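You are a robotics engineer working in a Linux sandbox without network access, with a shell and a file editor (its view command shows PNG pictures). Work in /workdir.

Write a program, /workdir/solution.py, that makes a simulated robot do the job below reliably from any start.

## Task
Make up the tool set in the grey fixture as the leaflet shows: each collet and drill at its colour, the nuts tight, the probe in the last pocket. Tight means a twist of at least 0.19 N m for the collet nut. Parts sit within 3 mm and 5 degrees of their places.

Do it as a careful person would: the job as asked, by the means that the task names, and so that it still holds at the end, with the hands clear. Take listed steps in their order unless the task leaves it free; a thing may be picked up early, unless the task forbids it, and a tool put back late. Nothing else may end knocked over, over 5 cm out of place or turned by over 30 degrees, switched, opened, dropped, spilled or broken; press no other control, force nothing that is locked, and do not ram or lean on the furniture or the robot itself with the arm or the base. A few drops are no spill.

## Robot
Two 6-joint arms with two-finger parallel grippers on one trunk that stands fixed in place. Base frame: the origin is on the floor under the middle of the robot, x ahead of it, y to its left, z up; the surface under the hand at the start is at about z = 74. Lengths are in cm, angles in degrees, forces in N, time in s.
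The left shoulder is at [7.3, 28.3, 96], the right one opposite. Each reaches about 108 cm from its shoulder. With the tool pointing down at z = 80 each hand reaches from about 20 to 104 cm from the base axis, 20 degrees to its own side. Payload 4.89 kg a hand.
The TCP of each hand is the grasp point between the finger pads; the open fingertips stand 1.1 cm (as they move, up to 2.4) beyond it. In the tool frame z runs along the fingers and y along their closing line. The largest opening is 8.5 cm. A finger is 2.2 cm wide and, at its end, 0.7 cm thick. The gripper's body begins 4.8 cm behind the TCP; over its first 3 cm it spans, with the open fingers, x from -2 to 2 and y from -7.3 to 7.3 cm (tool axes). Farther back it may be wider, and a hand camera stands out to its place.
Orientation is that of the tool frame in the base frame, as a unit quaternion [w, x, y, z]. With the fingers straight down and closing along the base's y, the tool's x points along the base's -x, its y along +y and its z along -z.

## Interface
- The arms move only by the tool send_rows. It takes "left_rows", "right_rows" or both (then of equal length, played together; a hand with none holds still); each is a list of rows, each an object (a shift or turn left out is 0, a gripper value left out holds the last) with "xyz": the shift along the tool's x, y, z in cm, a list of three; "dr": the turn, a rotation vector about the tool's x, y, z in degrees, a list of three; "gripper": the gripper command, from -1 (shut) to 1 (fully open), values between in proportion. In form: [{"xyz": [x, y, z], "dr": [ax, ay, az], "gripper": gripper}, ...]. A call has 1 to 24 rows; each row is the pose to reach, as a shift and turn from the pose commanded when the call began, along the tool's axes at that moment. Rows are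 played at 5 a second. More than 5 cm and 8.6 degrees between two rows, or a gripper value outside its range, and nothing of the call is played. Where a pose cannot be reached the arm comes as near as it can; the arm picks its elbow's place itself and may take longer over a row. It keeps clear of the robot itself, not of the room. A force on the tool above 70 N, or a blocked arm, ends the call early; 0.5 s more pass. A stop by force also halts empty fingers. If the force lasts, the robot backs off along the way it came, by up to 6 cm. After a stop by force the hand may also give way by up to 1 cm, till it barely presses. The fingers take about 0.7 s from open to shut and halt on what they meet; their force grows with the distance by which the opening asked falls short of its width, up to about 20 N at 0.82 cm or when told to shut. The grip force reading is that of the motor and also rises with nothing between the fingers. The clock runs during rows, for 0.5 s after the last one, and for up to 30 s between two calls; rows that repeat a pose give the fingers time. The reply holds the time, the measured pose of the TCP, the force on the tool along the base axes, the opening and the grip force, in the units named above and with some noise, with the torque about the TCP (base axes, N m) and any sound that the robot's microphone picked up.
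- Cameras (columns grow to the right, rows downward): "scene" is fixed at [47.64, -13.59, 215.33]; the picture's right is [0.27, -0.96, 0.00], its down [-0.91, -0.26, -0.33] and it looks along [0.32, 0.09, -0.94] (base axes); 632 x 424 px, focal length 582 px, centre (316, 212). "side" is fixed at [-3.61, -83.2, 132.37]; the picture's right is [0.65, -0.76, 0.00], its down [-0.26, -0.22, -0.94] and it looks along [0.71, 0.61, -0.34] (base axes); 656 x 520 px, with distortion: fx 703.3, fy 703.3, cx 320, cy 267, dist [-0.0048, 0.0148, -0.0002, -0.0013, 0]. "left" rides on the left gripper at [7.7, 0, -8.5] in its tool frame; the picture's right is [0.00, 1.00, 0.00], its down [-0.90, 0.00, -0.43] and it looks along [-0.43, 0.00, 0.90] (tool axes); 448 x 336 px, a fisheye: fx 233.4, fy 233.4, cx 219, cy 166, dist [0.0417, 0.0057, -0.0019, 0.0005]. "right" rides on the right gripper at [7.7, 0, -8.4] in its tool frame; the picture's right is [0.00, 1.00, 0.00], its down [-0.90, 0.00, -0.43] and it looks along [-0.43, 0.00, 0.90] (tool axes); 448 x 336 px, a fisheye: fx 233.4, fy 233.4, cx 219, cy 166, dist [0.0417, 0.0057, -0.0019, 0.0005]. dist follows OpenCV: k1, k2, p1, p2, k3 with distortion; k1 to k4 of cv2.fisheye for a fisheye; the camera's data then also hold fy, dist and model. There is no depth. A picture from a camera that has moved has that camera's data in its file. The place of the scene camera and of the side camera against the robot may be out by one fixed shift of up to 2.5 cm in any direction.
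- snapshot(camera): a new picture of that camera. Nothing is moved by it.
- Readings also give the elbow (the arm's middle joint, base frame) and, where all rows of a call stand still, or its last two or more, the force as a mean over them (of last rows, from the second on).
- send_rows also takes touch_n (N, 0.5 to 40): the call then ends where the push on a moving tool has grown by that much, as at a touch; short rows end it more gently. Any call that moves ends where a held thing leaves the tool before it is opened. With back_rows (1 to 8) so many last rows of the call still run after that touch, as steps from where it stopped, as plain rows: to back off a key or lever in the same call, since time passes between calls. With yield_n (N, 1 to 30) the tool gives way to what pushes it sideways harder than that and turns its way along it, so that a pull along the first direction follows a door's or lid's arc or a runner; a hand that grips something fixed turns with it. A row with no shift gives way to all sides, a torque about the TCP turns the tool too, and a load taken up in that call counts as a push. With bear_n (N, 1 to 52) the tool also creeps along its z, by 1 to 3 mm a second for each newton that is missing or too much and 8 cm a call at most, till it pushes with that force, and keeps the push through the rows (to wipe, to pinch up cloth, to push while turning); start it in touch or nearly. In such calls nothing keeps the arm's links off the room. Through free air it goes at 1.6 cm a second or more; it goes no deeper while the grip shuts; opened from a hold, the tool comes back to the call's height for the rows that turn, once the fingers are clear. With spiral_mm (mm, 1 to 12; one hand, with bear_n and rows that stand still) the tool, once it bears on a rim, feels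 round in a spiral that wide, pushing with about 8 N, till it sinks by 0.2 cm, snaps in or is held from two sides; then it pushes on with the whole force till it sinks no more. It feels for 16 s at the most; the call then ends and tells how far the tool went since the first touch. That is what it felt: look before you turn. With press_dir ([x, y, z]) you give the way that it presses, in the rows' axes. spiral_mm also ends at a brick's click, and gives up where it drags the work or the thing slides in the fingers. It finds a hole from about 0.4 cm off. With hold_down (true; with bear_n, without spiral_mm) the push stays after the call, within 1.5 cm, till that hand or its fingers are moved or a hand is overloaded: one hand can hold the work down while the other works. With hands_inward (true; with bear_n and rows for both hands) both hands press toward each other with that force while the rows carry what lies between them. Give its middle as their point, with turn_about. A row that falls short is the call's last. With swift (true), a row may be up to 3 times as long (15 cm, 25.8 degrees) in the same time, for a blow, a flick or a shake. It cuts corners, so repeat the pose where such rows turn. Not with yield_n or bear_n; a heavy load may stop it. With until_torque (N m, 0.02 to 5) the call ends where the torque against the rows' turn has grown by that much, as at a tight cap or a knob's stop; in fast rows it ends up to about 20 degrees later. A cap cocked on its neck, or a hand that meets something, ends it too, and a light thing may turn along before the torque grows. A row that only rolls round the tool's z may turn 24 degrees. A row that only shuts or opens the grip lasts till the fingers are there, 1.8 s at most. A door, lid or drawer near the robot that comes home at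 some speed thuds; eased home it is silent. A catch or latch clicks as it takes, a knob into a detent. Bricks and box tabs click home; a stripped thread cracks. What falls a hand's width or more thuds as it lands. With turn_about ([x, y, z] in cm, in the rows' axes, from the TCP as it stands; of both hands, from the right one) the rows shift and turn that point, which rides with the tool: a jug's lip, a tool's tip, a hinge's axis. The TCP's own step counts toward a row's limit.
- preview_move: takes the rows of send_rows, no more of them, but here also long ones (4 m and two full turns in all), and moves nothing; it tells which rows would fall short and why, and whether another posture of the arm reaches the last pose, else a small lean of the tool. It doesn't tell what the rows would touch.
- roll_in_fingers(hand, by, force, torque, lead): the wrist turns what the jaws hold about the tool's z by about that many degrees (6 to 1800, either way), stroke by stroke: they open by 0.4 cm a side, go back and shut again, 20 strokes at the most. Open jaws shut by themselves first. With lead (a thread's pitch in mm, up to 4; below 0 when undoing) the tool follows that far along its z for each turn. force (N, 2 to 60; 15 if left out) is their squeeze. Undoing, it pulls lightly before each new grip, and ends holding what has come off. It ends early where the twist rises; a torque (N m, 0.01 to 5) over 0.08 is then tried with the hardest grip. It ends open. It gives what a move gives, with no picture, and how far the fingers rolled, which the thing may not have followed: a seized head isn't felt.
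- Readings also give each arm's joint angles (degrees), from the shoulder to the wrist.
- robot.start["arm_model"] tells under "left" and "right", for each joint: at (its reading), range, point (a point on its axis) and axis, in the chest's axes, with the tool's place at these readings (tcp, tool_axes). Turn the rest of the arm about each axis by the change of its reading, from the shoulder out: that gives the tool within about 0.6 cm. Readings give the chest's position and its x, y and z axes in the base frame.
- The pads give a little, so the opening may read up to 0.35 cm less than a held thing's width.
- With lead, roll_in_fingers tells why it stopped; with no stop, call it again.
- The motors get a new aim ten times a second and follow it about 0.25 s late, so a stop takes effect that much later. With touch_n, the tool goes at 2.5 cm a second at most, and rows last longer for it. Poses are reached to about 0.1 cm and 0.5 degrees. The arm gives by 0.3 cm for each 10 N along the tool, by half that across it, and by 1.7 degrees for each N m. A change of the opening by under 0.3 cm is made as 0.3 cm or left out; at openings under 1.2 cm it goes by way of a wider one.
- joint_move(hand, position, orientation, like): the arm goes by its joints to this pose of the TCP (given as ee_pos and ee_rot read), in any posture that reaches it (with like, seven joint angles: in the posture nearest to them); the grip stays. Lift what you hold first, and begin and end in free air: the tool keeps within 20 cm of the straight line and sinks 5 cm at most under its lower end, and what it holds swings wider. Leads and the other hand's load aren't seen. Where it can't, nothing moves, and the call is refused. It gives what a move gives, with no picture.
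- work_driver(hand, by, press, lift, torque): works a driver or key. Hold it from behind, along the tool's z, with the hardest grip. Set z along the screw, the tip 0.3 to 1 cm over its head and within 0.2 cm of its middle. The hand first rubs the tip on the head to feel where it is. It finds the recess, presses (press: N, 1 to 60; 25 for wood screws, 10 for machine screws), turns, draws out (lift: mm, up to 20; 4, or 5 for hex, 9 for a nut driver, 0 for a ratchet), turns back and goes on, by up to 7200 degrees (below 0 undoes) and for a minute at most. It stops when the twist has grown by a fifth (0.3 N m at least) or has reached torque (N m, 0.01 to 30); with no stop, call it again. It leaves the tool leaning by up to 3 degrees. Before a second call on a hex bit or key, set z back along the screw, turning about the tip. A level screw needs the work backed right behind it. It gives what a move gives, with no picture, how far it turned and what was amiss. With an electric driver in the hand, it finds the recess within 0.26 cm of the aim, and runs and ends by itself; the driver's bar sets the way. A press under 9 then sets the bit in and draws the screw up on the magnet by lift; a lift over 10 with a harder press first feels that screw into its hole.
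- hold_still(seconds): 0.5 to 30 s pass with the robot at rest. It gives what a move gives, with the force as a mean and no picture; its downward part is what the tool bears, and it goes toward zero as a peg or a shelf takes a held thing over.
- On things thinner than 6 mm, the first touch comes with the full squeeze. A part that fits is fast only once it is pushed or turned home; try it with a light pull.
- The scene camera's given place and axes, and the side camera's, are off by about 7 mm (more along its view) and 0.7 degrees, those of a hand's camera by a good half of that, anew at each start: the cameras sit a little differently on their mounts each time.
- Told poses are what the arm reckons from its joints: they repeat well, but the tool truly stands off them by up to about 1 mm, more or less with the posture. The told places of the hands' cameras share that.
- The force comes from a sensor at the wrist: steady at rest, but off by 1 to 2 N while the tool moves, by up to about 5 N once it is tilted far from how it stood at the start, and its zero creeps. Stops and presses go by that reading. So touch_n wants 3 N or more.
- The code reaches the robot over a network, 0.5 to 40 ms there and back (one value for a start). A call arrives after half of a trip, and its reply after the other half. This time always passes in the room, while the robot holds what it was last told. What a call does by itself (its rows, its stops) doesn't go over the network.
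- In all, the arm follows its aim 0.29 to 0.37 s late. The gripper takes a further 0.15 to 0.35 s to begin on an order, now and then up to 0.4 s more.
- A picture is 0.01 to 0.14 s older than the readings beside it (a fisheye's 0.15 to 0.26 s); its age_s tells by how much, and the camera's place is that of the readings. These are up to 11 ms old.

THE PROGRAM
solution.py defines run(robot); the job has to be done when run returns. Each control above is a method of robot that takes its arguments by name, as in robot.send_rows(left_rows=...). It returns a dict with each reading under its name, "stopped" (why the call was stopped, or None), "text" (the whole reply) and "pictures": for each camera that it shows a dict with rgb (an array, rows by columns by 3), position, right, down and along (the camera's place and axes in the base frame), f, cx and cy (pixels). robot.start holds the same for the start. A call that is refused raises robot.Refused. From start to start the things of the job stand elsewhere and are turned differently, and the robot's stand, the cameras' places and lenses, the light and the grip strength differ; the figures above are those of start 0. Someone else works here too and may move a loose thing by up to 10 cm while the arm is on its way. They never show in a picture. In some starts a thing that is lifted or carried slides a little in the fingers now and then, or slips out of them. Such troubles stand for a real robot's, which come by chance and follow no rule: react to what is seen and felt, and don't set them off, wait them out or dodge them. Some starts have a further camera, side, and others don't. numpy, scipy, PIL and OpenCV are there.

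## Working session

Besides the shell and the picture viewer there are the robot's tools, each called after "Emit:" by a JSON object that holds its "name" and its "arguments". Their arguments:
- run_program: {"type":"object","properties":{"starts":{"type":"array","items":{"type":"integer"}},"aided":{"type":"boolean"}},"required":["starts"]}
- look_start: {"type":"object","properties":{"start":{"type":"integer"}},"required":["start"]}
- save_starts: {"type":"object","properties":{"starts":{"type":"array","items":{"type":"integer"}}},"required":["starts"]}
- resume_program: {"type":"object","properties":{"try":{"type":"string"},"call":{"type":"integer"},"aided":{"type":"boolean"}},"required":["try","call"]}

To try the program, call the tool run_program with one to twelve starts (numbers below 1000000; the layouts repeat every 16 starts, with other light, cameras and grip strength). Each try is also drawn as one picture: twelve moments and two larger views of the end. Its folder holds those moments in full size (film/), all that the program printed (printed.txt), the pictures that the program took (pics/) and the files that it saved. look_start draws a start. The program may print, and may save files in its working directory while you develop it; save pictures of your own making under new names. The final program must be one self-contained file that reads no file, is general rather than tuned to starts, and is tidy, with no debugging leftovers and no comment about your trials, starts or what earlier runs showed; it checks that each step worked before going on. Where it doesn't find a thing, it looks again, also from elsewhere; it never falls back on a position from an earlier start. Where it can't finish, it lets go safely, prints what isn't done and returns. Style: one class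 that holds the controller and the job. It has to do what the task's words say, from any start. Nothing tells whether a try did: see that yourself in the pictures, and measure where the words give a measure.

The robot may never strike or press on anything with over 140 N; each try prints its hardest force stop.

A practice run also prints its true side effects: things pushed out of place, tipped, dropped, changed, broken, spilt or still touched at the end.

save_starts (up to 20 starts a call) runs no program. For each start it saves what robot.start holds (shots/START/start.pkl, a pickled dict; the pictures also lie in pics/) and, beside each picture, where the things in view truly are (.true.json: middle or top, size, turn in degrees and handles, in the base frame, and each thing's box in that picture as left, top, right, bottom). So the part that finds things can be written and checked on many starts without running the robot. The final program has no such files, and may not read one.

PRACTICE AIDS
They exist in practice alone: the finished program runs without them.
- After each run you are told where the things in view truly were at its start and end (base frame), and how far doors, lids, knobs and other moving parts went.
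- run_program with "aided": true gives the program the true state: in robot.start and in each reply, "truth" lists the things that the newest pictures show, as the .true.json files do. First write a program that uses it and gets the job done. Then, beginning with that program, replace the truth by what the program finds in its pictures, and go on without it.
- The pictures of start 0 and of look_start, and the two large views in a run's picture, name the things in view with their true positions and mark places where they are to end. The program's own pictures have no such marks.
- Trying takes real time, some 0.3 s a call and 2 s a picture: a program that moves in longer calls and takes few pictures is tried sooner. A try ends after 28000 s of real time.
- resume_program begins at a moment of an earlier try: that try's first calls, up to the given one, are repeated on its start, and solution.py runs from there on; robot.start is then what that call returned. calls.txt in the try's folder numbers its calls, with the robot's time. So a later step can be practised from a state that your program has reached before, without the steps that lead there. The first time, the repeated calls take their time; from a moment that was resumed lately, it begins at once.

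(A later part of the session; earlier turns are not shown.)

```bash
cd /workdir/dev/src; cat e_motion.py; cat /tmp/o1 /tmp/o2 | tail -20 | cut -c1-200; ps aux | grep -c mock
```

```text
# -------------------------------------------------------------------------------------- job

# Heights of a part's foot above the table: at its place, where it is let go, and from where it is lowered.
HEIGHTS = {"holder": (0.8, 1.6, 9.5), "probe": (0.8, 1.6, 9.5), "collet": (10.75, 11.85, 14.7),
           "drill": (9.6, 9.6, 15.3), "nut": (12.2, 12.5, 21.0)}
EASY = 0.6  # the score from which a grip has room to spare
ATTEMPTS = 6
THREAD = 0.15  # pitch
TIGHT = 0.24  # the twist to be felt at a nut, which leaves a margin over the 0.19 asked

# Views of the left half of the table, as (eye, target, heading of the picture's top) from the fixture.
SURVEY = [((-24, 8, 30), (-6, 6, 2), 180), ((-20, 26, 33), (-14, 26, 0), 180), ((-20, 46, 34), (-12, 46, 0), 180),
          ((-6, 28, 32), (0, 14, 4), 120), ((2, 42, 34), (6, 42, 0), 60), ((1, 24, 34), (4, 22, 0), 30),
          ((3, 8, 34), (4, 6, 4), 30), ((-14, 6, 33), (-14, 6, 0), 30)]


class Trouble(Exception):
    """A step did not go as it should."""


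def need(condition, complaint):
    if not condition:
        raise Trouble(complaint)


class ToolSetJob:
    """The controller and the job."""

    def __init__(self, robot):
        self.robot = robot
        self.reading = robot.start
        self.aim = {hand: self.pose(hand) for hand in SIDE}
        self.opening = dict.fromkeys(SIDE, OPEN)
        self.mount = {hand: np.zeros(6) for hand in SIDE}
        self.load = dict.fromkeys(SIDE)
        self.things = []
        self.views = []
        self.fixture = None
        self.stations = []
        self.overview = None
        self.way_out = None
        self.random = np.random.default_rng(0)

    # ------------------------------------------------------------------------------- moving

    def pose(self, hand):
        w, x, y, z = self.reading[f"{hand}_ee_rot"]
        return np.array(self.reading[f"{hand}_ee_pos"], float), Rotation.from_quat([x, y, z, w]).as_matrix()

    def play(self, hand, positions, rotations, opening=None, **options):
        """Send the poses as rows. Returns why the arm stopped early, or None."""
        extra = {} if opening is None else {"gripper": float(np.clip(2 * opening / OPEN - 1, -1, 1))}
        for first in range(0, len(positions), 24):
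            pos, rot = positions[first:first + 24], rotations[first:first + 24]
            shifts, turns = (pos - self.aim[hand][0]) @ self.aim[hand][1], turn_between(self.aim[hand][1], rot)
            rows = [{"xyz": xyz.tolist(), "dr": dr.tolist(), **extra} for xyz, dr in zip(shifts, turns)]
            self.reading = self.robot.send_rows(**{f"{hand}_rows": rows}, **options)
            if self.reading["stopped"]:
                self.aim[hand] = self.pose(hand)
                return self.reading["stopped"]
            self.aim[hand] = pos[-1], rot[-1]
        return None

    def glide(self, hand, pos, rot=None, step=1.5, **options):
        """Move in a straight line and come to rest. Returns why the arm stopped early, or None."""
        start, axes = self.aim[hand]
        spin = np.zeros(3) if rot is None else turn_between(axes, rot)
        count = int(max(norm(pos - start) / step, norm(spin) / 8)) + 1
        shares = np.r_[np.arange(1, count + 1) / count, 1, 1][:, None]
        return self.play(hand, start + shares * (pos - start), axes @ turn(shares * spin), **options)

    def set_grip(self, hand, opening):
        """Open or shut the fingers. Returns the opening that they reach."""
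        self.play(hand, *(part[None] for part in self.aim[hand]), opening=opening)
        self.opening[hand] = self.reading[f"{hand}_grip_width"]
        return self.opening[hand]

    def clearance(self, hand, pos, rot, opening, load=None, ignore=(), also=()):
        """For each tool pose, the room that the arm, the hand and what it holds have around them."""
        spheres = hand_spheres(round(float(opening), 1))
        if load is not None:
            spheres = np.r_[spheres, np.c_[load.kind.spheres[:, :3] @ load.rot.T + load.pos, load.kind.spheres[:, 3]]]
        links = arm_shape(hand, arm_joints(hand, pos, rot)[0])[2]
        points = np.concatenate([spheres[:, :3] @ np.swapaxes(rot, -1, -2) + pos[:, None], links], 1)
        return self.room(points, np.r_[spheres[:, 3], np.full(links.shape[1], 6.0)], ignore, also)

    def room(self, points, radii, ignore=(), also=()):
        """The least distance from each row of spheres to the table and the things on it."""
        radii = np.broadcast_to(radii, points.shape[:2])
        gaps = np.minimum(points[..., 2] - radii - TABLE + 0.1, FAR)
        lows, highs = (points - radii[..., None]).min(0, initial=1e3), (points + radii[..., None]).max(0, initial=-1e3)
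        for thing in without(self.things, [*ignore, *also]) + list(also):
            low, high = bounds(thing)
            near = np.flatnonzero((np.maximum(low - highs, lows - high) < FAR).all(-1))
            if len(near):
                gaps[:, near] = np.minimum(gaps[:, near], distance_to(thing, points[:, near]) - radii[:, near])
        return gaps.min(-1)

    def exits(self, hand, pos, rot):
        """Clear, straight ways up from a pose, as joint angles."""
        home, ways = unit((shoulder(hand) - pos) * [1, 1, 0]), [arm_joints(hand, pos[None], rot)[0]]
        for rise, back in itertools.product((5, 11, 19), (0, 0.7)):
            places = pos + np.linspace(0, rise, rise + 1)[:, None] * (UP + back * home)
            joints, fine = arm_joints(hand, places, rot)
            if fine[1:].all() and np.abs(np.diff(joints, axis=0)).max() < 20:
                room = self.clearance(hand, places, np.tile(rot, (rise + 1, 1, 1)), self.opening[hand], self.load[hand])
                if room.min() > min(room[0], 1.0) - 0.15:
                    ways.append(joints)
        return ways

    def route(self, hand, pos, rot):
        """Rows that take the hand to the pose without coming near anything, or None."""
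        routes = [(one, other, []) for one in self.exits(hand, *self.aim[hand]) for other in self.exits(hand, pos, rot)]
        routes.sort(key=lambda way: norm(np.diff(np.r_[way[0], way[1][::-1]], axis=0) * [2, 2, 1.5, 0.6, 0.6, 0.3]).sum())
        for index in self.random.integers(len(routes), size=150):
            one, other, _ = routes[index]
            detour = (one[-1] + other[-1]) / 2 + self.random.normal([0, -15, 10, 0, 0, 0], [10, 12, 15, 30, 20, 50])
            routes.append((one, other, [np.clip(detour, *JOINT_RANGE)]))
        for one, other, detour in routes:
            stops = [one[-1], *detour, other[-1]]
            legs = [np.linspace(a, b, int(np.abs((b - a) * [3, 3, 2, 1, 1, 0.6]).max() / 3) + 2) for a, b in zip(stops, stops[1:])]
            places, axes, _ = arm_shape(hand, np.concatenate(legs))
            steps = norm(np.diff(places, axis=0)) + 0.15 * norm(turn_between(axes[:-1], axes[1:]))
            gone = np.r_[0, np.cumsum(steps)]
            room = self.clearance(hand, places, axes, self.opening[hand], self.load[hand])
            wanted = np.minimum(np.minimum(room[0] + 0.15 * gone, room[-1] + 0.15 * (gone[-1] - gone)), 2.6) - 0.2
            floor = np.minimum(places[0, 2] + norm((places - places[0])[:, :2]),
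                               places[-1, 2] + norm((places - places[-1])[:, :2]))
            if (room >= wanted).all() and (places[:, 2] > np.minimum(floor - 4, TABLE + 15)).all():
                rows = [self.paced(hand, leg) for leg in (one, *legs, other[::-1]) if len(leg) > 1]
                return arm_shape(hand, np.concatenate(rows))[:2]
        return None

    @staticmethod
    def paced(hand, joints):
        """As few of the joint angles along a leg as the limits of a row allow."""
        places, axes, _ = arm_shape(hand, joints)
        cost = np.maximum.reduce([norm(np.diff(places, axis=0)) / 4.4, norm(turn_between(axes[:-1], axes[1:])) / 8,
                                  np.abs(np.diff(joints, axis=0)).max(1) / 10])
        cost = np.r_[0, np.cumsum(cost + 1e-9)]
        marks = np.linspace(0, cost[-1], int(cost[-1]) + 2)[1:]
        return np.stack([np.interp(marks, cost, column) for column in joints.T], 1)

    def travel(self, hand, pos, rot):
        """Go to the pose through free air and come to rest there."""
        for other in SIDE:
            if other != hand:
                self.park(other)
        return self.go(hand, pos, rot)

    def go(self, hand, pos, rot):
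        rows = self.route(hand, pos, rot)
        if rows is None:
            return False
        stopped = self.play(hand, *(np.concatenate([column, column[[-1] * 3]]) for column in rows))
        self.aim[hand] = self.pose(hand)
        return not stopped and norm(self.aim[hand][0] - pos) < 1.0

    def park(self, hand):
        place = np.array([52.0, 68.0 * SIDE[hand], 110.0])
        if norm(self.aim[hand][0] - place) > 3:
            self.go(hand, place, frame(-UP, heading(180.0 + 30 * SIDE[hand])))

    # ------------------------------------------------------------------------------ looking

    def blocks(self):
        return [thing for thing in self.things if thing.kind.boxes is not None and thing.kind.paint != PLAIN]

    def snap(self, hand):
        picture = self.robot.snapshot(camera=hand)["pictures"][hand]
        view = make_view(picture, hand, self.reading[f"{hand}_grip_width"])
        remount(view, self.mount[hand])
        shade(view, self.blocks())
        return view

    def look(self, hand, target, eye, top=None):
        """Take a picture of the target from as near to the eye as the hand gets; top is the way its top should face."""
        back, rise, roll = grid([0, 2, 4, 7, 10, 14, 19, 25], [0, 2.5, 5, 9, 14], np.arange(0, 360, 15.0))
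        eyes = eye + back[:, None] * unit((shoulder(hand) - eye) * [1, 1, 0]) + rise[:, None] * UP
        axes = frame(target - eyes, X + 0.01 * Y) @ yaw(roll) @ turn([-10, 0, 0])
        rot = axes @ LENS_AXES.T
        pos = eyes - rot @ LENS
        joints, fine = arm_joints(hand, pos, rot)
        cost = back + 1.2 * rise + 0.02 * np.abs(joints - arm_joints(hand, *self.aim[hand])[0]).max(1)
        if top is not None:
            cost += 6 * (1 - dot(unit(rot[:, :, 0] * [1, 1, 0]), top))
        choices = np.flatnonzero(fine)
        choices = choices[self.clearance(hand, pos[choices], rot[choices], self.opening[hand]) > 2.0]
        for choice in choices[np.argsort(cost[choices])][:3]:
            if self.travel(hand, pos[choice], rot[choice]):
                return self.snap(hand)
        return None

    def look_around(self, hand, target, bearings, elevation, distance=17.0):
        """Views of the target from the bearings, which count from the side of the hand's shoulder."""
        home = np.degrees(np.arctan2(*(shoulder(hand) - target)[1::-1]))
        ways = heading(home + np.array(bearings, float))
        slope = np.radians(elevation)
        views = [self.look(hand, target, target + distance * (np.cos(slope) * way + np.sin(slope) * UP), -way * np.sign(elevation - 50))
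                 for way in ways]
        return [view for view in views if view is not None]

    def sweep(self, around, scatter):
        """Views of the whole table, taken from above all that may stand on it."""
        self.clear_hands()
        known, views = self.things, []
        self.things = [unseen(around + 5 * X, (80, 200, 20.5)), unseen(around + 30 * X, (40, 200, 26))]
        try:
            for hand, side in SIDE.items():
                self.set_grip(hand, OPEN)
                for eye, target, top in SURVEY:
                    eye = np.add(eye, [*self.random.uniform(-scatter, scatter, 2), 0])
                    views.append(self.look(hand, around + np.multiply(target, [1, side, 1]), around + eye * [1, side, 1],
                                           heading(side * (top + self.random.normal(0, 8 * scatter)))))
        finally:
            self.things = known
        return [view for view in views if view is not None]

    def clear_hands(self):
        for hand in sorted(SIDE, key=lambda hand: -self.aim[hand][0][0]):
            self.park(hand)

    def find_fixture(self, scatter):
        """Find the fixture, calibrate the hand cameras on it and read which pocket is for which colour."""
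        self.things = [unseen(np.array([120, 0, TABLE]), (130, 300, 20.5))]
        self.clear_hands()
        scene = make_view(self.robot.snapshot(camera="scene")["pictures"]["scene"], None, OPEN)
        rough = next(Overview([scene], [60, -70], [125, 70]).guesses(rest_poses(FIXTURE)[0]), None)
        need(rough, "the scene camera doesn't show the fixture")
        views = self.sweep(rough.pos, scatter)
        guess = next(Overview(views, rough.pos - [15, 35, 0], rough.pos + [15, 35, 0]).guesses(rest_poses(FIXTURE)[0]), None)
        need(guess, "the hand cameras don't show the fixture")
        fits = [Record(**vars(guess)) for _ in SIDE]
        for hand, fixture in zip(SIDE, fits):
            own = [view for view in views if view.hand == hand]
            need(len(own) > 3, "too few views of the fixture")
            fit(fixture, own, freedom(fixture, 1, 2), (1.5, 1, 0.7, 0.5, 0.3, 0.2, 0.2, 0.2), self.mount[hand])
        fixture = Record(kind=FIXTURE, pos=(fits[0].pos + fits[1].pos) / 2, rot=frame(UP, fits[0].rot[:, 0] + fits[1].rot[:, 0]))
        need(belief(fixture, views) > 0.65, "the fixture doesn't look as it should")
        pockets = POCKETS @ fixture.rot.T + fixture.pos
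        labels = pockets[:, None] + np.array([(x, y, 0) for x in (-3.4, 3.4) for y in (-1, 0, 1)]) @ fixture.rot.T
        shown = np.sum([[np.clip(sample(view.maps[paint], project(view, labels)), 0, 1).sum(1) for paint in COLOURS.values()]
                        for view in views], axis=0)
        order = max(itertools.permutations(range(5)), key=lambda order: shown[range(4), order[:4]].sum())
        self.stations = [Record(name=name, pos=pockets[index] - 7.5 * UP, parts=[])
                         for name, index in zip([*COLOURS, "last"], order)]
        self.fixture, self.views = fixture, views

    def loose(self, kind):
        return without([thing for thing in self.things if thing.kind is kind],
                       [part for station in self.stations for part in station.parts])

    def take_stock(self):
        """List anew what the views show on the table, and look at the drills from the side."""
        low, high = self.fixture.pos - [38, 70, 0], self.fixture.pos + [30, 70, 0]
        overview = Overview(self.views, low, high)
        self.things = [self.fixture, *(part for station in self.stations for part in station.parts)]
        self.things += search([RACK, TRAY, BLOCK], overview, self.things)
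        self.things.append(find_leaflet(overview) or unseen(self.fixture.pos + 31 * X, (40, 60, 28)))
        for view in self.views:
            shade(view, self.blocks())
        self.overview = Overview(self.views, low, high)
        self.things += search([kind for kind in PARTS if kind.family != "drill"], self.overview, self.things)
        known = list(self.things)
        for block in self.loose(BLOCK):
            self.things.append(unseen(block.pos, (2, 17, 11.2), block.rot))
            hand = "left" if block.pos[1] > 0 else "right"
            self.overview.near = self.look_around(hand, block.pos + 5 * UP, (-35, 0, 35), 42, 21)
        self.things = known + search(DRILLS.values(), self.overview, known)
        for thing in without(self.things, [part for station in self.stations for part in station.parts]):
            if thing.kind.boxes is None:
                self.set_down(thing)

    def survey(self):
        """Find every thing. While some are missing, add views from other places."""
        for scatter in (0, 7, 9):
            fresh = self.fixture is None
            if fresh:
                self.find_fixture(scatter + 3 * self.random.random() * bool(self.things))
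            else:
                self.views = self.views * (scatter > 0) + self.sweep(self.fixture.pos, scatter)
            self.take_stock()
            if all(sum(thing.kind is kind for thing in self.things) == kind.count for kind in [*PARTS, RACK, TRAY, BLOCK]):
                return

    def set_down(self, thing):
        """Correct a part's height and lean by what it must be resting on."""
        kind = thing.kind
        if abs(thing.rot[2, 2]) > 0.96 and kind.length < 11:
            thing.pos, thing.rot = middle_of(thing), frame(np.sign(thing.rot[2, 2]) * UP, X)
            thing.pos = thing.pos - thing.rot @ kind.middle
        floors = [TABLE]
        for block in self.blocks():
            if distance_to(block, middle_of(thing) * [1, 1, 0] + (TABLE + 0.5) * UP) < 0:
                floors = [TABLE + block.kind.length, *(TABLE + hole[2] for hole in block.kind.holes)]
        drops = (kind.spheres[:, :3] @ thing.rot[2] + thing.pos[2]).min() - np.array(floors)
        if np.abs(drops).min() < 0.5:
            thing.pos = thing.pos - drops[np.abs(drops).argmin()] * UP

    def refind(self, thing, views):
        """Fit a resting part closely to fresh views. Returns whether they show it about where it was."""
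        if not views:
            return False
        modes = [[*0.3 * X, 0, 0, 0], [*0.3 * Y, 0, 0, 0]]
        if abs(thing.rot[2, 2]) < 0.999 and len(views) > 1:
            fit(thing, views, freedom(thing, 0.5, 5), (0.7, 0.6, 0.5, 0.3, 0.2))
            self.set_down(thing)
        if abs(thing.rot[2, 2]) < 0.7:
            modes.append([0, 0, 0, *4 * UP])
        fit(thing, views, modes, (0.5, 0.3, 0.2, 0.12, 0.12))
        return belief(thing, views) > 0.3
0 174s sim1021 n419 drag l-75/3.9w2.35 drag r-90/3.0w3.16 |h l-60/2.4 L21 |h l-60/1.5 L21 |h stage r105/1.9 r-45/2.5 R21 |h stage l90/1.2 l45/2.2 R21 |c l-30/2.8 |c r-30/2.8 |c l-75/2.0 |c l-30/2.8 |d
2 308s sim946 n397 drag l76/1.4w2.35 |h l-45/2.7 L21 |h r-45/2.6 R20 |h r-60/1.7 R21 |h stage l75/2.2 l45/2.1 R21 |c r-30/2.9 |c r-30/2.8 |c l-30/2.9 |c r-35/2.6 |d r-40/2.8 |d r-40/2.8 |d l-40/3.0 |d
4 223s sim927 n393 drag r-55/3.3w1.1 drag l90/3.2w3.16 |h l-45/2.9 L21 |h l-55/2.3 L20 |h l-60/1.6 L16 |h stage r-90/1.9 r45/2.6 R19 |c l-30/2.8 |c l-30/2.7 |c l-30/2.9 |c r-30/2.7 |d l-40/2.8 |d l-40
6 821s sim993 n415 |h l-45/2.6 L21 |h l-60/2.1 L21 |h stage r-105/1.9 r-45/2.5 R21 |h stage l105/1.8 l45/2.2 R21 |c l-30/2.8 |c r-30/2.8 |c r-30/2.8 |c stage r-90/1.1 l-45/1.7 |d l-40/2.8 |d r-40/2.8 
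8 191s sim927 n381 |h l-45/2.8 L21 |h l-75/1.3 L21 |h stage r90/2.0 r45/2.5 R21 |h stage l-90/1.8 l45/2.2 R21 |c l-30/2.8 |c l25/2.5 |c l-30/2.9 |c r-30/2.6 |d l-40/2.8 |d r-40/2.8 |d l-40/2.9 |d l-40
10 220s sim939 n389 drag l-75/1.3w3.16 |h r-45/2.7 L21 |h l45/2.6 L21 |h r60/1.1 R21 |h stage l-90/1.7 l-45/2.2 R21 |c l30/2.3 |c r-30/2.8 |c r-30/2.8 |c r-30/2.8 |d l-40/2.8 |d r-40/2.8 |d l-40/3.0 |
12 278s sim989 n405 drag r-75/4.3w2.35 |h r45/2.7 L21 |h r45/2.4 L21 |h stage l-90/2.1 l40/2.3 R21 |h stage l105/1.7 l-45/2.2 R21 |c l-30/2.7 |c l-20/2.5 |c l-30/2.9 |c r-30/2.7 |d r-40/2.8 |d r-40/2.
1 110s sim940 n395 drag l-63/-1.1w2.35 |h l-45/2.5 L21 |h l60/2.4 L20 |h r-60/1.4 L16 |h stage l-75/2.3 l45/2.1 R19 |c l-30/2.8 |c l-30/2.8 |c l-30/2.8 |c r-30/2.8 |d l-40/2.8 |d l-40/2.8 |d l-40/3.0 
3 438s sim1112 n466 drag r90/4.2w2.95 drag r117/-0.3w3.16 stage r120/1.3 [Mishap: no grip on the probe.] [Mishap: no grip on the probe.] |h r-45/2.7 R20 |h r-45/2.4 R21 |h r60/2.2 R21 |h stage l-90/2.
5 531s sim950 n388 |h l-45/2.7 L21 |h r-45/2.6 L21 |h r-45/2.5 L20 |h stage l-90/1.4 l40/2.3 R21 |c l-30/2.9 |c l-25/2.6 |c stage r-90/1.4 r-75/1.4 |c r-30/2.7 |d l-40/2.8 |d r-40/2.8 |d l-40/3.0 |d l
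7 636s sim1123 n476 drag l-90/4.4w1.1 drag l104/3.6 drag r-90/-1.7w1.9 drag r105/-0.8w1.9 drag r-119/2.7w4.0 |h r-45/2.7 L21 |h r-60/2.2 R20 |h stage l120/1.7 l40/2.3 R21 |h stage l105/1.9 l45/2.1 R21
9 176s sim928 n386 drag l75/4.2w3.16 |h r-45/2.7 L21 |h l45/2.5 L20 |h l-50/2.1 R21 |h stage r105/1.8 r45/2.5 R21 |c r-30/2.9 |c r-30/2.9 |c r-30/2.9 |c r-30/2.7 |d r-40/2.8 |d r-40/2.8 |d l-40/2.9 |d
11 299s sim965 n390 drag r75/4.4w2.35 |h l-45/2.7 L21 |h r45/2.6 L21 |h r55/2.5 R21 |h stage l-105/2.1 l-35/2.3 R21 |c l-30/2.8 |c r-30/2.8 |c l-30/2.9 |c l-30/2.7 |d r-40/2.8 |d r-40/2.8 |d l-40/2.9 
5
```

```bash
cd /workdir/dev/src; cat a_head.py c_kinds.py d_pics.py
```

```text
"""Make up the tool set as the leaflet shows: holders, collets, drills, nuts and, last, the probe.

The hand cameras are calibrated on the fixture and find every thing by fitting its outline to their
pictures. Grasps and paths are searched against the things found, and each step is checked by sight
or by feel. Lengths are in cm, angles in degrees, forces in N and torques in N m.
"""
import itertools
from contextlib import suppress
from functools import lru_cache
from types import SimpleNamespace as Record

import cv2
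import numpy as np
from scipy.ndimage import shift
from scipy.spatial.transform import Rotation

X, Y, UP = np.eye(3)
SIDE = {"left": 1, "right": -1}
TABLE = 74.0
OPEN = 8.5
LENS = np.array([7.68, 0.0, -8.43])
LENS_AXES = np.array([[0, 1, 0], [-0.9025, 0, -0.4308], [-0.4308, 0, 0.9025]]).T
STAND_OFF = 6.0  # from where the hand goes straight in to a grip
FAR = 3.0  # clearances beyond this are all alike


# ----------------------------------------------------------------------------------- shapes

PLAIN, STEEL, DARK, GREY, LIGHT, WOOD, GOLD, RED, BLUE, GREEN, YELLOW, BARE = range(-1, 11)
COLOURS = {"red": RED, "blue": BLUE, "green": GREEN, "yellow": YELLOW}
CELL, RIM = 0.05, 9.5  # the raster that holds the distance to a turned part, and its margin


def creases(rows):
    """Edge points, each with its tangent and the normal, inward way and material of its two faces."""
    fields = ("point", "tangent", "normal", "inward", "material")
    return Record(**{name: np.array(column) for name, column in zip(fields, zip(*rows))})


def turned(name, profile, **facts):
    """A solid of revolution about z from rows of (height, radius, material from there on)."""
    corners = np.array([row[:2] for row in profile], float)
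    materials = np.array([row[2] for row in profile[:-1]])
    ways = unit(np.diff(corners, axis=0))
    rows, walls, skin = [], [], []
    for i, (height, radius) in enumerate(corners[1:-1]):
        for out in heading(np.linspace(0, 360, int(8 + 14 * radius), endpoint=False)):
            before, after = (a * UP + r * out for a, r in ways[i:i + 2])
            rows.append((height * UP + radius * out, np.cross(UP, out),
                         [a * out - r * UP for a, r in ways[i:i + 2]], [-before, after], materials[i:i + 2]))
    for start, end, way, material in zip(corners, corners[1:], ways, materials):
        if end[0] - start[0] > 0.25:
            shares = np.linspace(0, 1, int((end[0] - start[0]) / 0.3) + 3)[1:-1, None]
            walls += [(*point, *way, material) for point in start + shares * (end - start)]
        for height, radius in np.linspace(start, end, int(norm(end - start)) + 2)[:-1]:
            skin += [(*(height * UP + radius * out), 0) for out in heading(np.arange(0, 360, 45.0))]
    length, radius = corners.max(0)
    solid = np.zeros((int((radius + RIM) / CELL), int((length + 2 * RIM) / CELL)), np.uint8)
    cv2.fillPoly(solid, [np.round((corners + [RIM, 0]) / CELL).astype(np.int32)], 1)
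    outside, inside = (cv2.distanceTransform(mask, cv2.DIST_L2, cv2.DIST_MASK_PRECISE) for mask in (1 - solid, solid))
    return Record(name=name, boxes=None, length=length, radius=radius, middle=length / 2 * UP, creases=creases(rows),
                  walls=np.array(walls), spheres=np.unique(np.round(skin, 2), axis=0),
                  distance=(outside - inside) * CELL, **facts)


def cuboid(name, size, top=PLAIN, sides=PLAIN, extras=(), marks=(), count=1, holds=(), holes=()):
    """A block that stands on its origin; extras are further (middle, half size) boxes.

    The families of parts that it holds stand with their feet at its holes.
    """
    half, rows = np.array(size) / 2, list(marks)
    for (i, j), a, b in itertools.product(((2, 0), (2, 1), (0, 1)), (1, -1), (1, -1)):
        one, other, along = a * np.eye(3)[i], b * np.eye(3)[j], np.eye(3)[3 - i - j]
        for share in np.linspace(-0.85, 0.85, int(2 * half @ along / 0.6) + 2):
            rows.append(((one + other + share * along + UP) * half, along, [one, other], [-other, -one],
                         [top if one[2] > 0 else sides, sides]))
    return Record(name=name, boxes=np.array([(half * UP, half), *extras], float), paint=top, count=count,
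                  length=size[2], radius=norm(half[:2]), middle=size[2] * UP, creases=creases(rows),
                  family="block", holds=holds, holes=holes)


def collet(colour, bore):
    paint = COLOURS[colour]
    return turned(f"{colour} collet",
                  [(0, bore, STEEL), (0, 0.85, STEEL), (2.55, 1.2, paint), (2.75, 1.22, paint), (3.5, 0.87, paint),
                   (3.5, bore, PLAIN), (0, bore, PLAIN)], family="collet", count=1, paint=paint, balance=1.9)


def drill(colour, radius, length):
    paint = COLOURS[colour]
    return turned(f"{colour} drill",
                  [(0, 0, PLAIN), (0, radius, PLAIN), (4.7, radius, paint), (5.5, radius, GOLD),
                   (length - 0.6 * radius, radius, GOLD), (length, 0, GOLD)],
                  family="drill", count=1, paint=paint, balance=length / 2)


SHANK = [(0, 0, STEEL), (0, 0.4, STEEL), (0.2, 0.55, STEEL), (0.65, 0.55, STEEL), (0.9, 0.35, STEEL),
         (1.85, 0.35, STEEL), (1.85, 0.87, STEEL), (6.87, 1.59, DARK), (6.87, 2.25, DARK), (8.87, 2.25, DARK)]
HOLDER = turned("holder", [*SHANK, (8.87, 1.58, STEEL), (12.4, 1.58, LIGHT), (12.4, 1.27, PLAIN), (9.6, 0.85, PLAIN),
                           (9.6, 0, PLAIN)], family="holder", count=4, paint=DARK, balance=7.4)
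PROBE = turned("probe", [*SHANK, (8.87, 2.0, DARK), (11.87, 2.0, RED), (12.87, 2.0, DARK), (13.75, 2.0, DARK),
                         (14.95, 0.92, DARK), (14.95, 0.15, PLAIN), (18.6, 0.15, PLAIN), (18.6, 0, PLAIN)],
               family="probe", count=1, paint=DARK, balance=8.3)
NUT = turned("nut", [(0.4, 1.6, PLAIN), (0, 1.6, GREY), (0, 2.05, DARK), (1.85, 2.05, DARK), (2.25, 1.75, GREY),
                     (2.25, 1.05, PLAIN), (1.9, 1.1, PLAIN), (1.5, 1.6, PLAIN), (0.4, 1.6, PLAIN)],
             family="nut", count=4, paint=DARK, balance=1.2)
DRILL_SIZES = {"red": (0.3, 8.8), "blue": (0.4, 9.3), "green": (0.5, 9.8), "yellow": (0.6, 10.3)}
COLLETS = {colour: collet(colour, size[0]) for colour, size in DRILL_SIZES.items()}
DRILLS = {colour: drill(colour, *size) for colour, size in DRILL_SIZES.items()}
PARTS = [PROBE, HOLDER, NUT, *COLLETS.values(), *DRILLS.values()]

POCKETS = np.outer([16, 8, 0, -8, -16], Y) + 7.5 * UP
FIXTURE = cuboid(
    "fixture", (8, 40, 7.5), LIGHT, PLAIN,
    extras=[((0, 0, 0.55), (4, 22.5, 0.55)), *((pocket + 0.4 * UP, (0.8, 2.7, 0.4)) for pocket in POCKETS)],
    marks=[(pocket + 1.67 * out, np.cross(UP, out), [UP, -out], [out, -UP], [LIGHT, PLAIN])
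           for pocket in POCKETS for out in heading(np.r_[-48:49:8.0, 132:229:8.0])])
RACK = cuboid("rack", (20.8, 6.9, 7.5), BLUE, BLUE, count=2, holds=("holder", "probe"),
              holes=[(x, 0, 0.6) for x in (-7.4, 0, 7.4)])
TRAY = cuboid("tray", (4, 20, 1.4), DARK, DARK, holds=("collet",), holes=[(0, y, 0.45) for y in (-7.5, -2.5, 2.5, 7.5)])
BLOCK = cuboid("drill block", (5, 20, 3.4), WOOD, holds=("drill",), holes=[(0, y, 0.6) for y in (-7.5, -2.5, 2.5, 7.5)])
LEAFLET_FOOT = cuboid("leaflet", (6, 42, 0.1), LIGHT, PLAIN)
LEAFLET = cuboid("leaflet", (0.3, 42, 29.7), LIGHT, LIGHT, extras=[((7, 0, 13), (7.6, 21.6, 17.5))])


def unseen(pos, size, rot=np.eye(3)):
    """A space that the arms keep out of because nothing is known of it."""
    return Record(kind=cuboid("unseen space", size), pos=pos, rot=rot)


def distance_to(thing, points):
    """The signed distance from the points to the thing."""
    local, kind = (points - thing.pos) @ thing.rot, thing.kind
    if kind.boxes is None:
        rows, columns = kind.distance.shape
        row = np.minimum(norm(local[..., :2]) / CELL + 0.5, rows - 1).astype(int)
        return kind.distance[row, np.clip((local[..., 2] + RIM) / CELL + 0.5, 0, columns - 1).astype(int)]
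    nearest = np.inf
    for middle, half in kind.boxes:
        beyond = np.abs(local - middle) - half
        nearest = np.minimum(nearest, norm(np.maximum(beyond, 0)) + np.minimum(beyond.max(-1), 0))
    return nearest


def middle_of(thing):
    return thing.pos + thing.rot @ thing.kind.middle


def contour(thing, eye):
    """The points of the thing's outline as seen from the eye: place, tangent, inward way and material."""
    edges, local = thing.kind.creases, (eye - thing.pos) @ thing.rot
    shown = np.where(dot(edges.normal, (local - edges.point)[:, None]) > 0, edges.material, PLAIN - 1)
    keep = np.flatnonzero((shown.max(1) > PLAIN) & (shown[:, 0] != shown[:, 1]))
    face = shown[keep].argmax(1)
    parts = [(edges.point[keep], edges.tangent[keep], edges.inward[keep, face], shown[keep, face])]
    if thing.kind.boxes is None:
        height, radius, rise, spread, material = thing.kind.walls.T
        grazing = (radius + spread / rise * (local[2] - height)) / (norm(local[:2]) + 1e-6)
        keep = (np.abs(grazing) < 1) & (material > PLAIN)
        shown = np.where(material == STEEL, 0.8 * radius, radius)  # the rim of bare steel mirrors the table
        for side in (1, -1):
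            out = heading(np.degrees(np.arctan2(local[1], local[0]) + side * np.arccos(grazing[keep])))
            parts.append((shown[keep, None] * out + height[keep, None] * UP,
                          spread[keep, None] * out + rise[keep, None] * UP, -out, material[keep].astype(int)))
    point, tangent, inward, material = (np.concatenate(column) for column in zip(*parts))
    point, keep = point @ thing.rot.T + thing.pos, slice(None)
    if thing.kind.boxes is None:
        sight = point + np.geomspace(0.3, 9, 14)[:, None, None] * unit(eye - point)
        keep = distance_to(thing, sight).min(0) > np.where(material == STEEL, -0.4, -0.11)
        keep &= (material != LIGHT) | (thing.rot[2, 2] > 0.7)  # steel shines white only where it faces up
    return point[keep], tangent[keep] @ thing.rot.T, inward[keep] @ thing.rot.T, material[keep]


def bounds(thing):
    """The lowest and the highest corner of an upright box around the thing."""
    if thing.kind.boxes is None:
        ends = np.array([thing.pos, thing.pos + thing.kind.length * thing.rot[:, 2]])
        return ends.min(0) - thing.kind.radius, ends.max(0) + thing.kind.radius
    middles = thing.kind.boxes[:, 0] @ thing.rot.T + thing.pos
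    halves = thing.kind.boxes[:, 1] @ np.abs(thing.rot.T)
    return (middles - halves).min(0), (middles + halves).max(0)


# --------------------------------------------------------------------------------- pictures

TABLE_COLOUR = np.array([0.66, 0.52, 0.38], np.float32)
SPREAD_OF_MOUNT = np.array([0.4, 0.4, 0.8, 0.5, 0.5, 0.5])


def lens_curve(view, angle):
    """How far from the picture's centre, in focal lengths, a ray at that angle lands."""
    if view.dist is None:
        return np.tan(np.minimum(angle, 1.5))
    return angle * np.polyval([*view.dist[::-1], 1], angle * angle)


def project(view, points):
    local = (points - view.pos) @ view.rot
    aside = norm(local[..., :2]) + 1e-9
    scale = view.focal * lens_curve(view, np.minimum(np.arctan2(aside, local[..., 2]), 1.5)) / aside
    return view.centre + local[..., :2] * scale[..., None]


def sample(image, pixels):
    """The image's values at the pixels; zero outside it."""
    flat = pixels.reshape(-1, 2).astype(np.float32)
    sheet = np.resize(flat, (len(flat) // 256 + 1, 256, 2))
    values = cv2.remap(image, sheet, None, cv2.INTER_LINEAR).reshape(-1, *image.shape[2:])
    return values[:len(flat)].reshape(pixels.shape[:-1] + image.shape[2:])


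def material_maps(colour):
    """For each material, how much each pixel looks like it: about 1 where it does, 0 or less where not."""
    red, green, blue = np.moveaxis(colour, -1, 0)
    most = colour.max(-1)
    scale = most + 0.1
    grey = (blue - red) / scale / 0.36 + 1.0
    return [grey,
            (0.62 - most) / 0.45,
            1.4 * grey - 0.3,
            (colour.min(-1) - 0.38) / 0.25,
            np.minimum(green - 0.52, red - blue - 0.17) / 0.18,
            (np.minimum(red, green) - blue) / scale / 0.3 - 0.6,
            (red - green) / scale / 0.45 - 0.4,
            (blue - red) / scale / 0.5,
            (green - np.maximum(red, blue)) / scale / 0.3,
            (np.minimum(red, green) - blue) / scale / 0.45 - 0.4,
            2 - norm(unit(colour) - unit(TABLE_COLOUR)) / 0.05 - np.maximum(0.3 - most, 0) / 0.05]


def make_view(picture, hand, opening):
    """A picture with its camera, its colours balanced on the table's, and the fingers blanked out."""
    axes = np.stack([picture["right"], picture["down"], picture["along"]], 1)
    told = (np.array(picture["position"], float), Rotation.from_matrix(axes).as_matrix())
    view = Record(hand=hand, told=told, pos=told[0], rot=told[1], focal=picture["f"],
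                  centre=np.array([picture["cx"], picture["cy"]], float),
                  dist=np.array(picture["dist"]) if picture.get("model") == "fisheye" else None)
    colour = cv2.GaussianBlur(np.asarray(picture["rgb"], np.float32) / 255, (0, 0), 0.6)
    view.free = np.zeros(colour.shape[:2], np.uint8)
    view.free[3:-3, 3:-3] = 1
    if hand:
        lens = Record(**{**vars(view), "pos": LENS, "rot": LENS_AXES})
        spheres = hand_spheres(round(opening, 1))
        spheres = spheres[spheres[:, 2] > -9]
        sizes = view.focal * (spheres[:, 3] + 0.4) / norm(spheres[:, :3] - LENS)
        for pixel, size in zip(project(lens, spheres[:, :3]), sizes):
            cv2.circle(view.free, tuple(int(c) for c in pixel), int(size) + 2, 0, -1)
    view.depth = view.free * np.float32(1e3)
    red, green, blue = np.moveaxis(colour, -1, 0) + 0.01
    tan = (view.free > 0) & (red > 1.08 * green) & (green > 1.12 * blue) & (red < 2.8 * blue) & (red > 0.2)
    table = TABLE_COLOUR
    if tan.sum() > 500:
        table = np.median(colour[tan & (green >= np.percentile(green[tan], 30))], axis=0)
    view.colour = colour * (TABLE_COLOUR / table)
    view.maps = [np.clip(layer, -1, 1.5).astype(np.float32) for layer in material_maps(view.colour)]
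    return view


def remount(view, mount):
    """Put the view's camera where the correction of its mount says."""
    view.pos, view.rot = view.told[0] + view.told[1] @ mount[:3], view.told[1] @ turn(mount[3:])


def shade(view, blocks):
    """Note for each pixel how far it sees before one of the blocks is in the way."""
    rows, columns = view.free.shape
    pixels = np.dstack(np.meshgrid(np.arange(0.5, columns, 2), np.arange(0.5, rows, 2))) - view.centre
    angles = np.linspace(0, 1.5, 200)
    angle = np.interp(norm(pixels) / view.focal, lens_curve(view, angles), angles)[..., None]
    rays = np.dstack([np.sin(angle) * unit(pixels), np.cos(angle)]) @ view.rot.T
    depth = np.full(rays.shape[:2], 1e3, np.float32)
    for block in blocks:
        middle, half = block.kind.boxes[0]
        eye, ways = (view.pos - block.pos) @ block.rot - middle, rays @ block.rot + 1e-9
        slabs = np.abs((half - 0.1) / ways)
        enter, leave = (-eye / ways - slabs).max(-1), (-eye / ways + slabs).min(-1)
        depth = np.where((enter < leave) & (enter > 0), np.minimum(depth, enter + 0.4), depth)
    view.depth = cv2.resize(depth.astype(np.float32), (columns, rows), interpolation=cv2.INTER_NEAREST) * view.free


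def in_sight(view, points, pixels):
    rows, columns = view.depth.shape
    column, row = np.moveaxis(np.clip(pixels + 0.5, 0, [columns - 1, rows - 1]).astype(int), -1, 0)
    return view.depth[row, column] > norm(points - view.pos)


def edge_profiles(thing, view, offsets):
    """Samples across the thing's outline in a view, at offsets in pixels that count inward."""
    point, tangent, inward, material = contour(thing, view.pos)
    pixel = project(view, point)
    slope = np.stack([project(view, point + 0.01 * axis) - pixel for axis in np.eye(3)], -1) / 0.01
    along = apply(slope, tangent)
    across = unit(along[:, ::-1] * [1, -1])
    across *= np.where(dot(across, apply(slope, inward)) < 0, -1, 1)[:, None]
    keep = in_sight(view, point, pixel) & (norm(along) > 0.25 * norm(slope).mean(-1))
    point, material, pull = point[keep], material[keep], np.einsum("nij,ni->nj", slope[keep], across[keep])
    pixels = pixel[keep, None] + offsets[:, None] * across[keep, None]
    values = np.zeros(pixels.shape[:2])
    for index in np.unique(material):
        values[material == index] = sample(view.maps[index], pixels[material == index])
    return point, pull, material, values


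def find_edges(thing, view, reach):
    """Where the picture shows the thing's outline: points, pixels per cm, offsets in pixels and weights."""
    reach = max(1.5, reach * view.focal / norm(middle_of(thing) - view.pos))
    offsets = np.arange(-int(2 * reach) - 3, int(2 * reach) + 4) / 2
    point, pull, material, values = edge_profiles(thing, view, offsets)
    steps, offsets = values[:, 4:] - values[:, :-4], offsets[2:-2]
    best = (steps * (1 - 0.4 * (offsets / offsets[-1]) ** 2)).argmax(1)
    height = steps[np.arange(len(best)), best]
    peak = np.maximum(steps - height[:, None] / 2, 0) * (np.abs(offsets - offsets[best, None]) < 2.1)
    weight = np.clip(height / 0.3 - 0.2, 0, 1) * (best > 0) * (best < len(offsets) - 1)
    return point, pull, material, dot(peak, offsets) / (peak.sum(1) + 1e-9), weight, reach


def fit(thing, views, modes, reaches, mount=None):
    """Move the thing till its outline lies on the pictures' edges.

    Each row of modes is a shift and a turn about its middle that it may well have made. A mount that
    is given is fitted along with it. The edges are sought within each of the reaches in turn.
    """
    modes, count = np.asarray(modes, float), len(modes)
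    first_middle, first_rot = middle_of(thing), thing.rot
    state = np.r_[np.zeros(count + BARE), [] if mount is None else mount / SPREAD_OF_MOUNT]
    for reach in reaches:
        rows = []
        for view in views:
            point, pull, material, offset, weight, pixels = find_edges(thing, view, reach)
            bleed = 0.6 * np.eye(BARE)[material]  # each material's edges show a little in or out
            offset = offset - bleed @ state[count:count + BARE]
            effect = np.c_[np.c_[pull, np.radians(np.cross(point - middle_of(thing), pull))] @ modes.T, bleed]
            weight = weight * np.where(material == STEEL, 0.3, 1) * min(1, 30 / (weight.sum() + 1))
            if mount is not None:
                own = np.c_[pull @ view.rot, np.radians(np.cross(point - view.pos, pull)) @ view.rot]
                effect = np.c_[effect, -own * SPREAD_OF_MOUNT]
            rows.append(np.c_[effect, offset, weight, np.full(len(offset), pixels / 3)])
        rows = np.concatenate(rows)
        effect, (offset, weight, scale) = rows[:, :-3], rows[:, -3:].T
        step = np.zeros(len(state))
        for slack in (3, 2, 1, 1):
            trust = weight / (1 + ((offset - effect @ step) / (slack * scale)) ** 2) / (2 * scale) ** 2
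            step = np.linalg.solve((effect.T * trust) @ effect + np.eye(len(state)), (effect.T * trust) @ offset - state)
        state = state + step
        motion = state[:count] @ modes
        thing.rot = turn(motion[3:]) @ first_rot
        thing.pos = first_middle + motion[:3] - thing.rot @ thing.kind.middle
        if mount is not None:
            mount[:] = state[-6:] * SPREAD_OF_MOUNT
            for view in views:
                remount(view, mount)


def agreement(thing, views):
    """For each material of the thing, how well the views show its outline (0 to 1), and from how many points."""
    sums, counts = np.zeros((2, BARE))
    for view in views:
        _, _, material, values = edge_profiles(thing, view, np.array([-2.2, -1.2, 1.2, 2.2]))
        inside, outside = values[:, 2:].mean(1), values[:, :2].mean(1)
        np.add.at(sums, material, np.clip((inside - outside) / 0.35, -0.5, 1) * np.clip(inside / 0.4, 0, 1))
        np.add.at(counts, material, 1)
    return sums / np.maximum(counts, 1), counts


PITCH = 0.25  # of the maps that look straight down on the table
SURE = 0.4  # the belief from which a sighting counts
```

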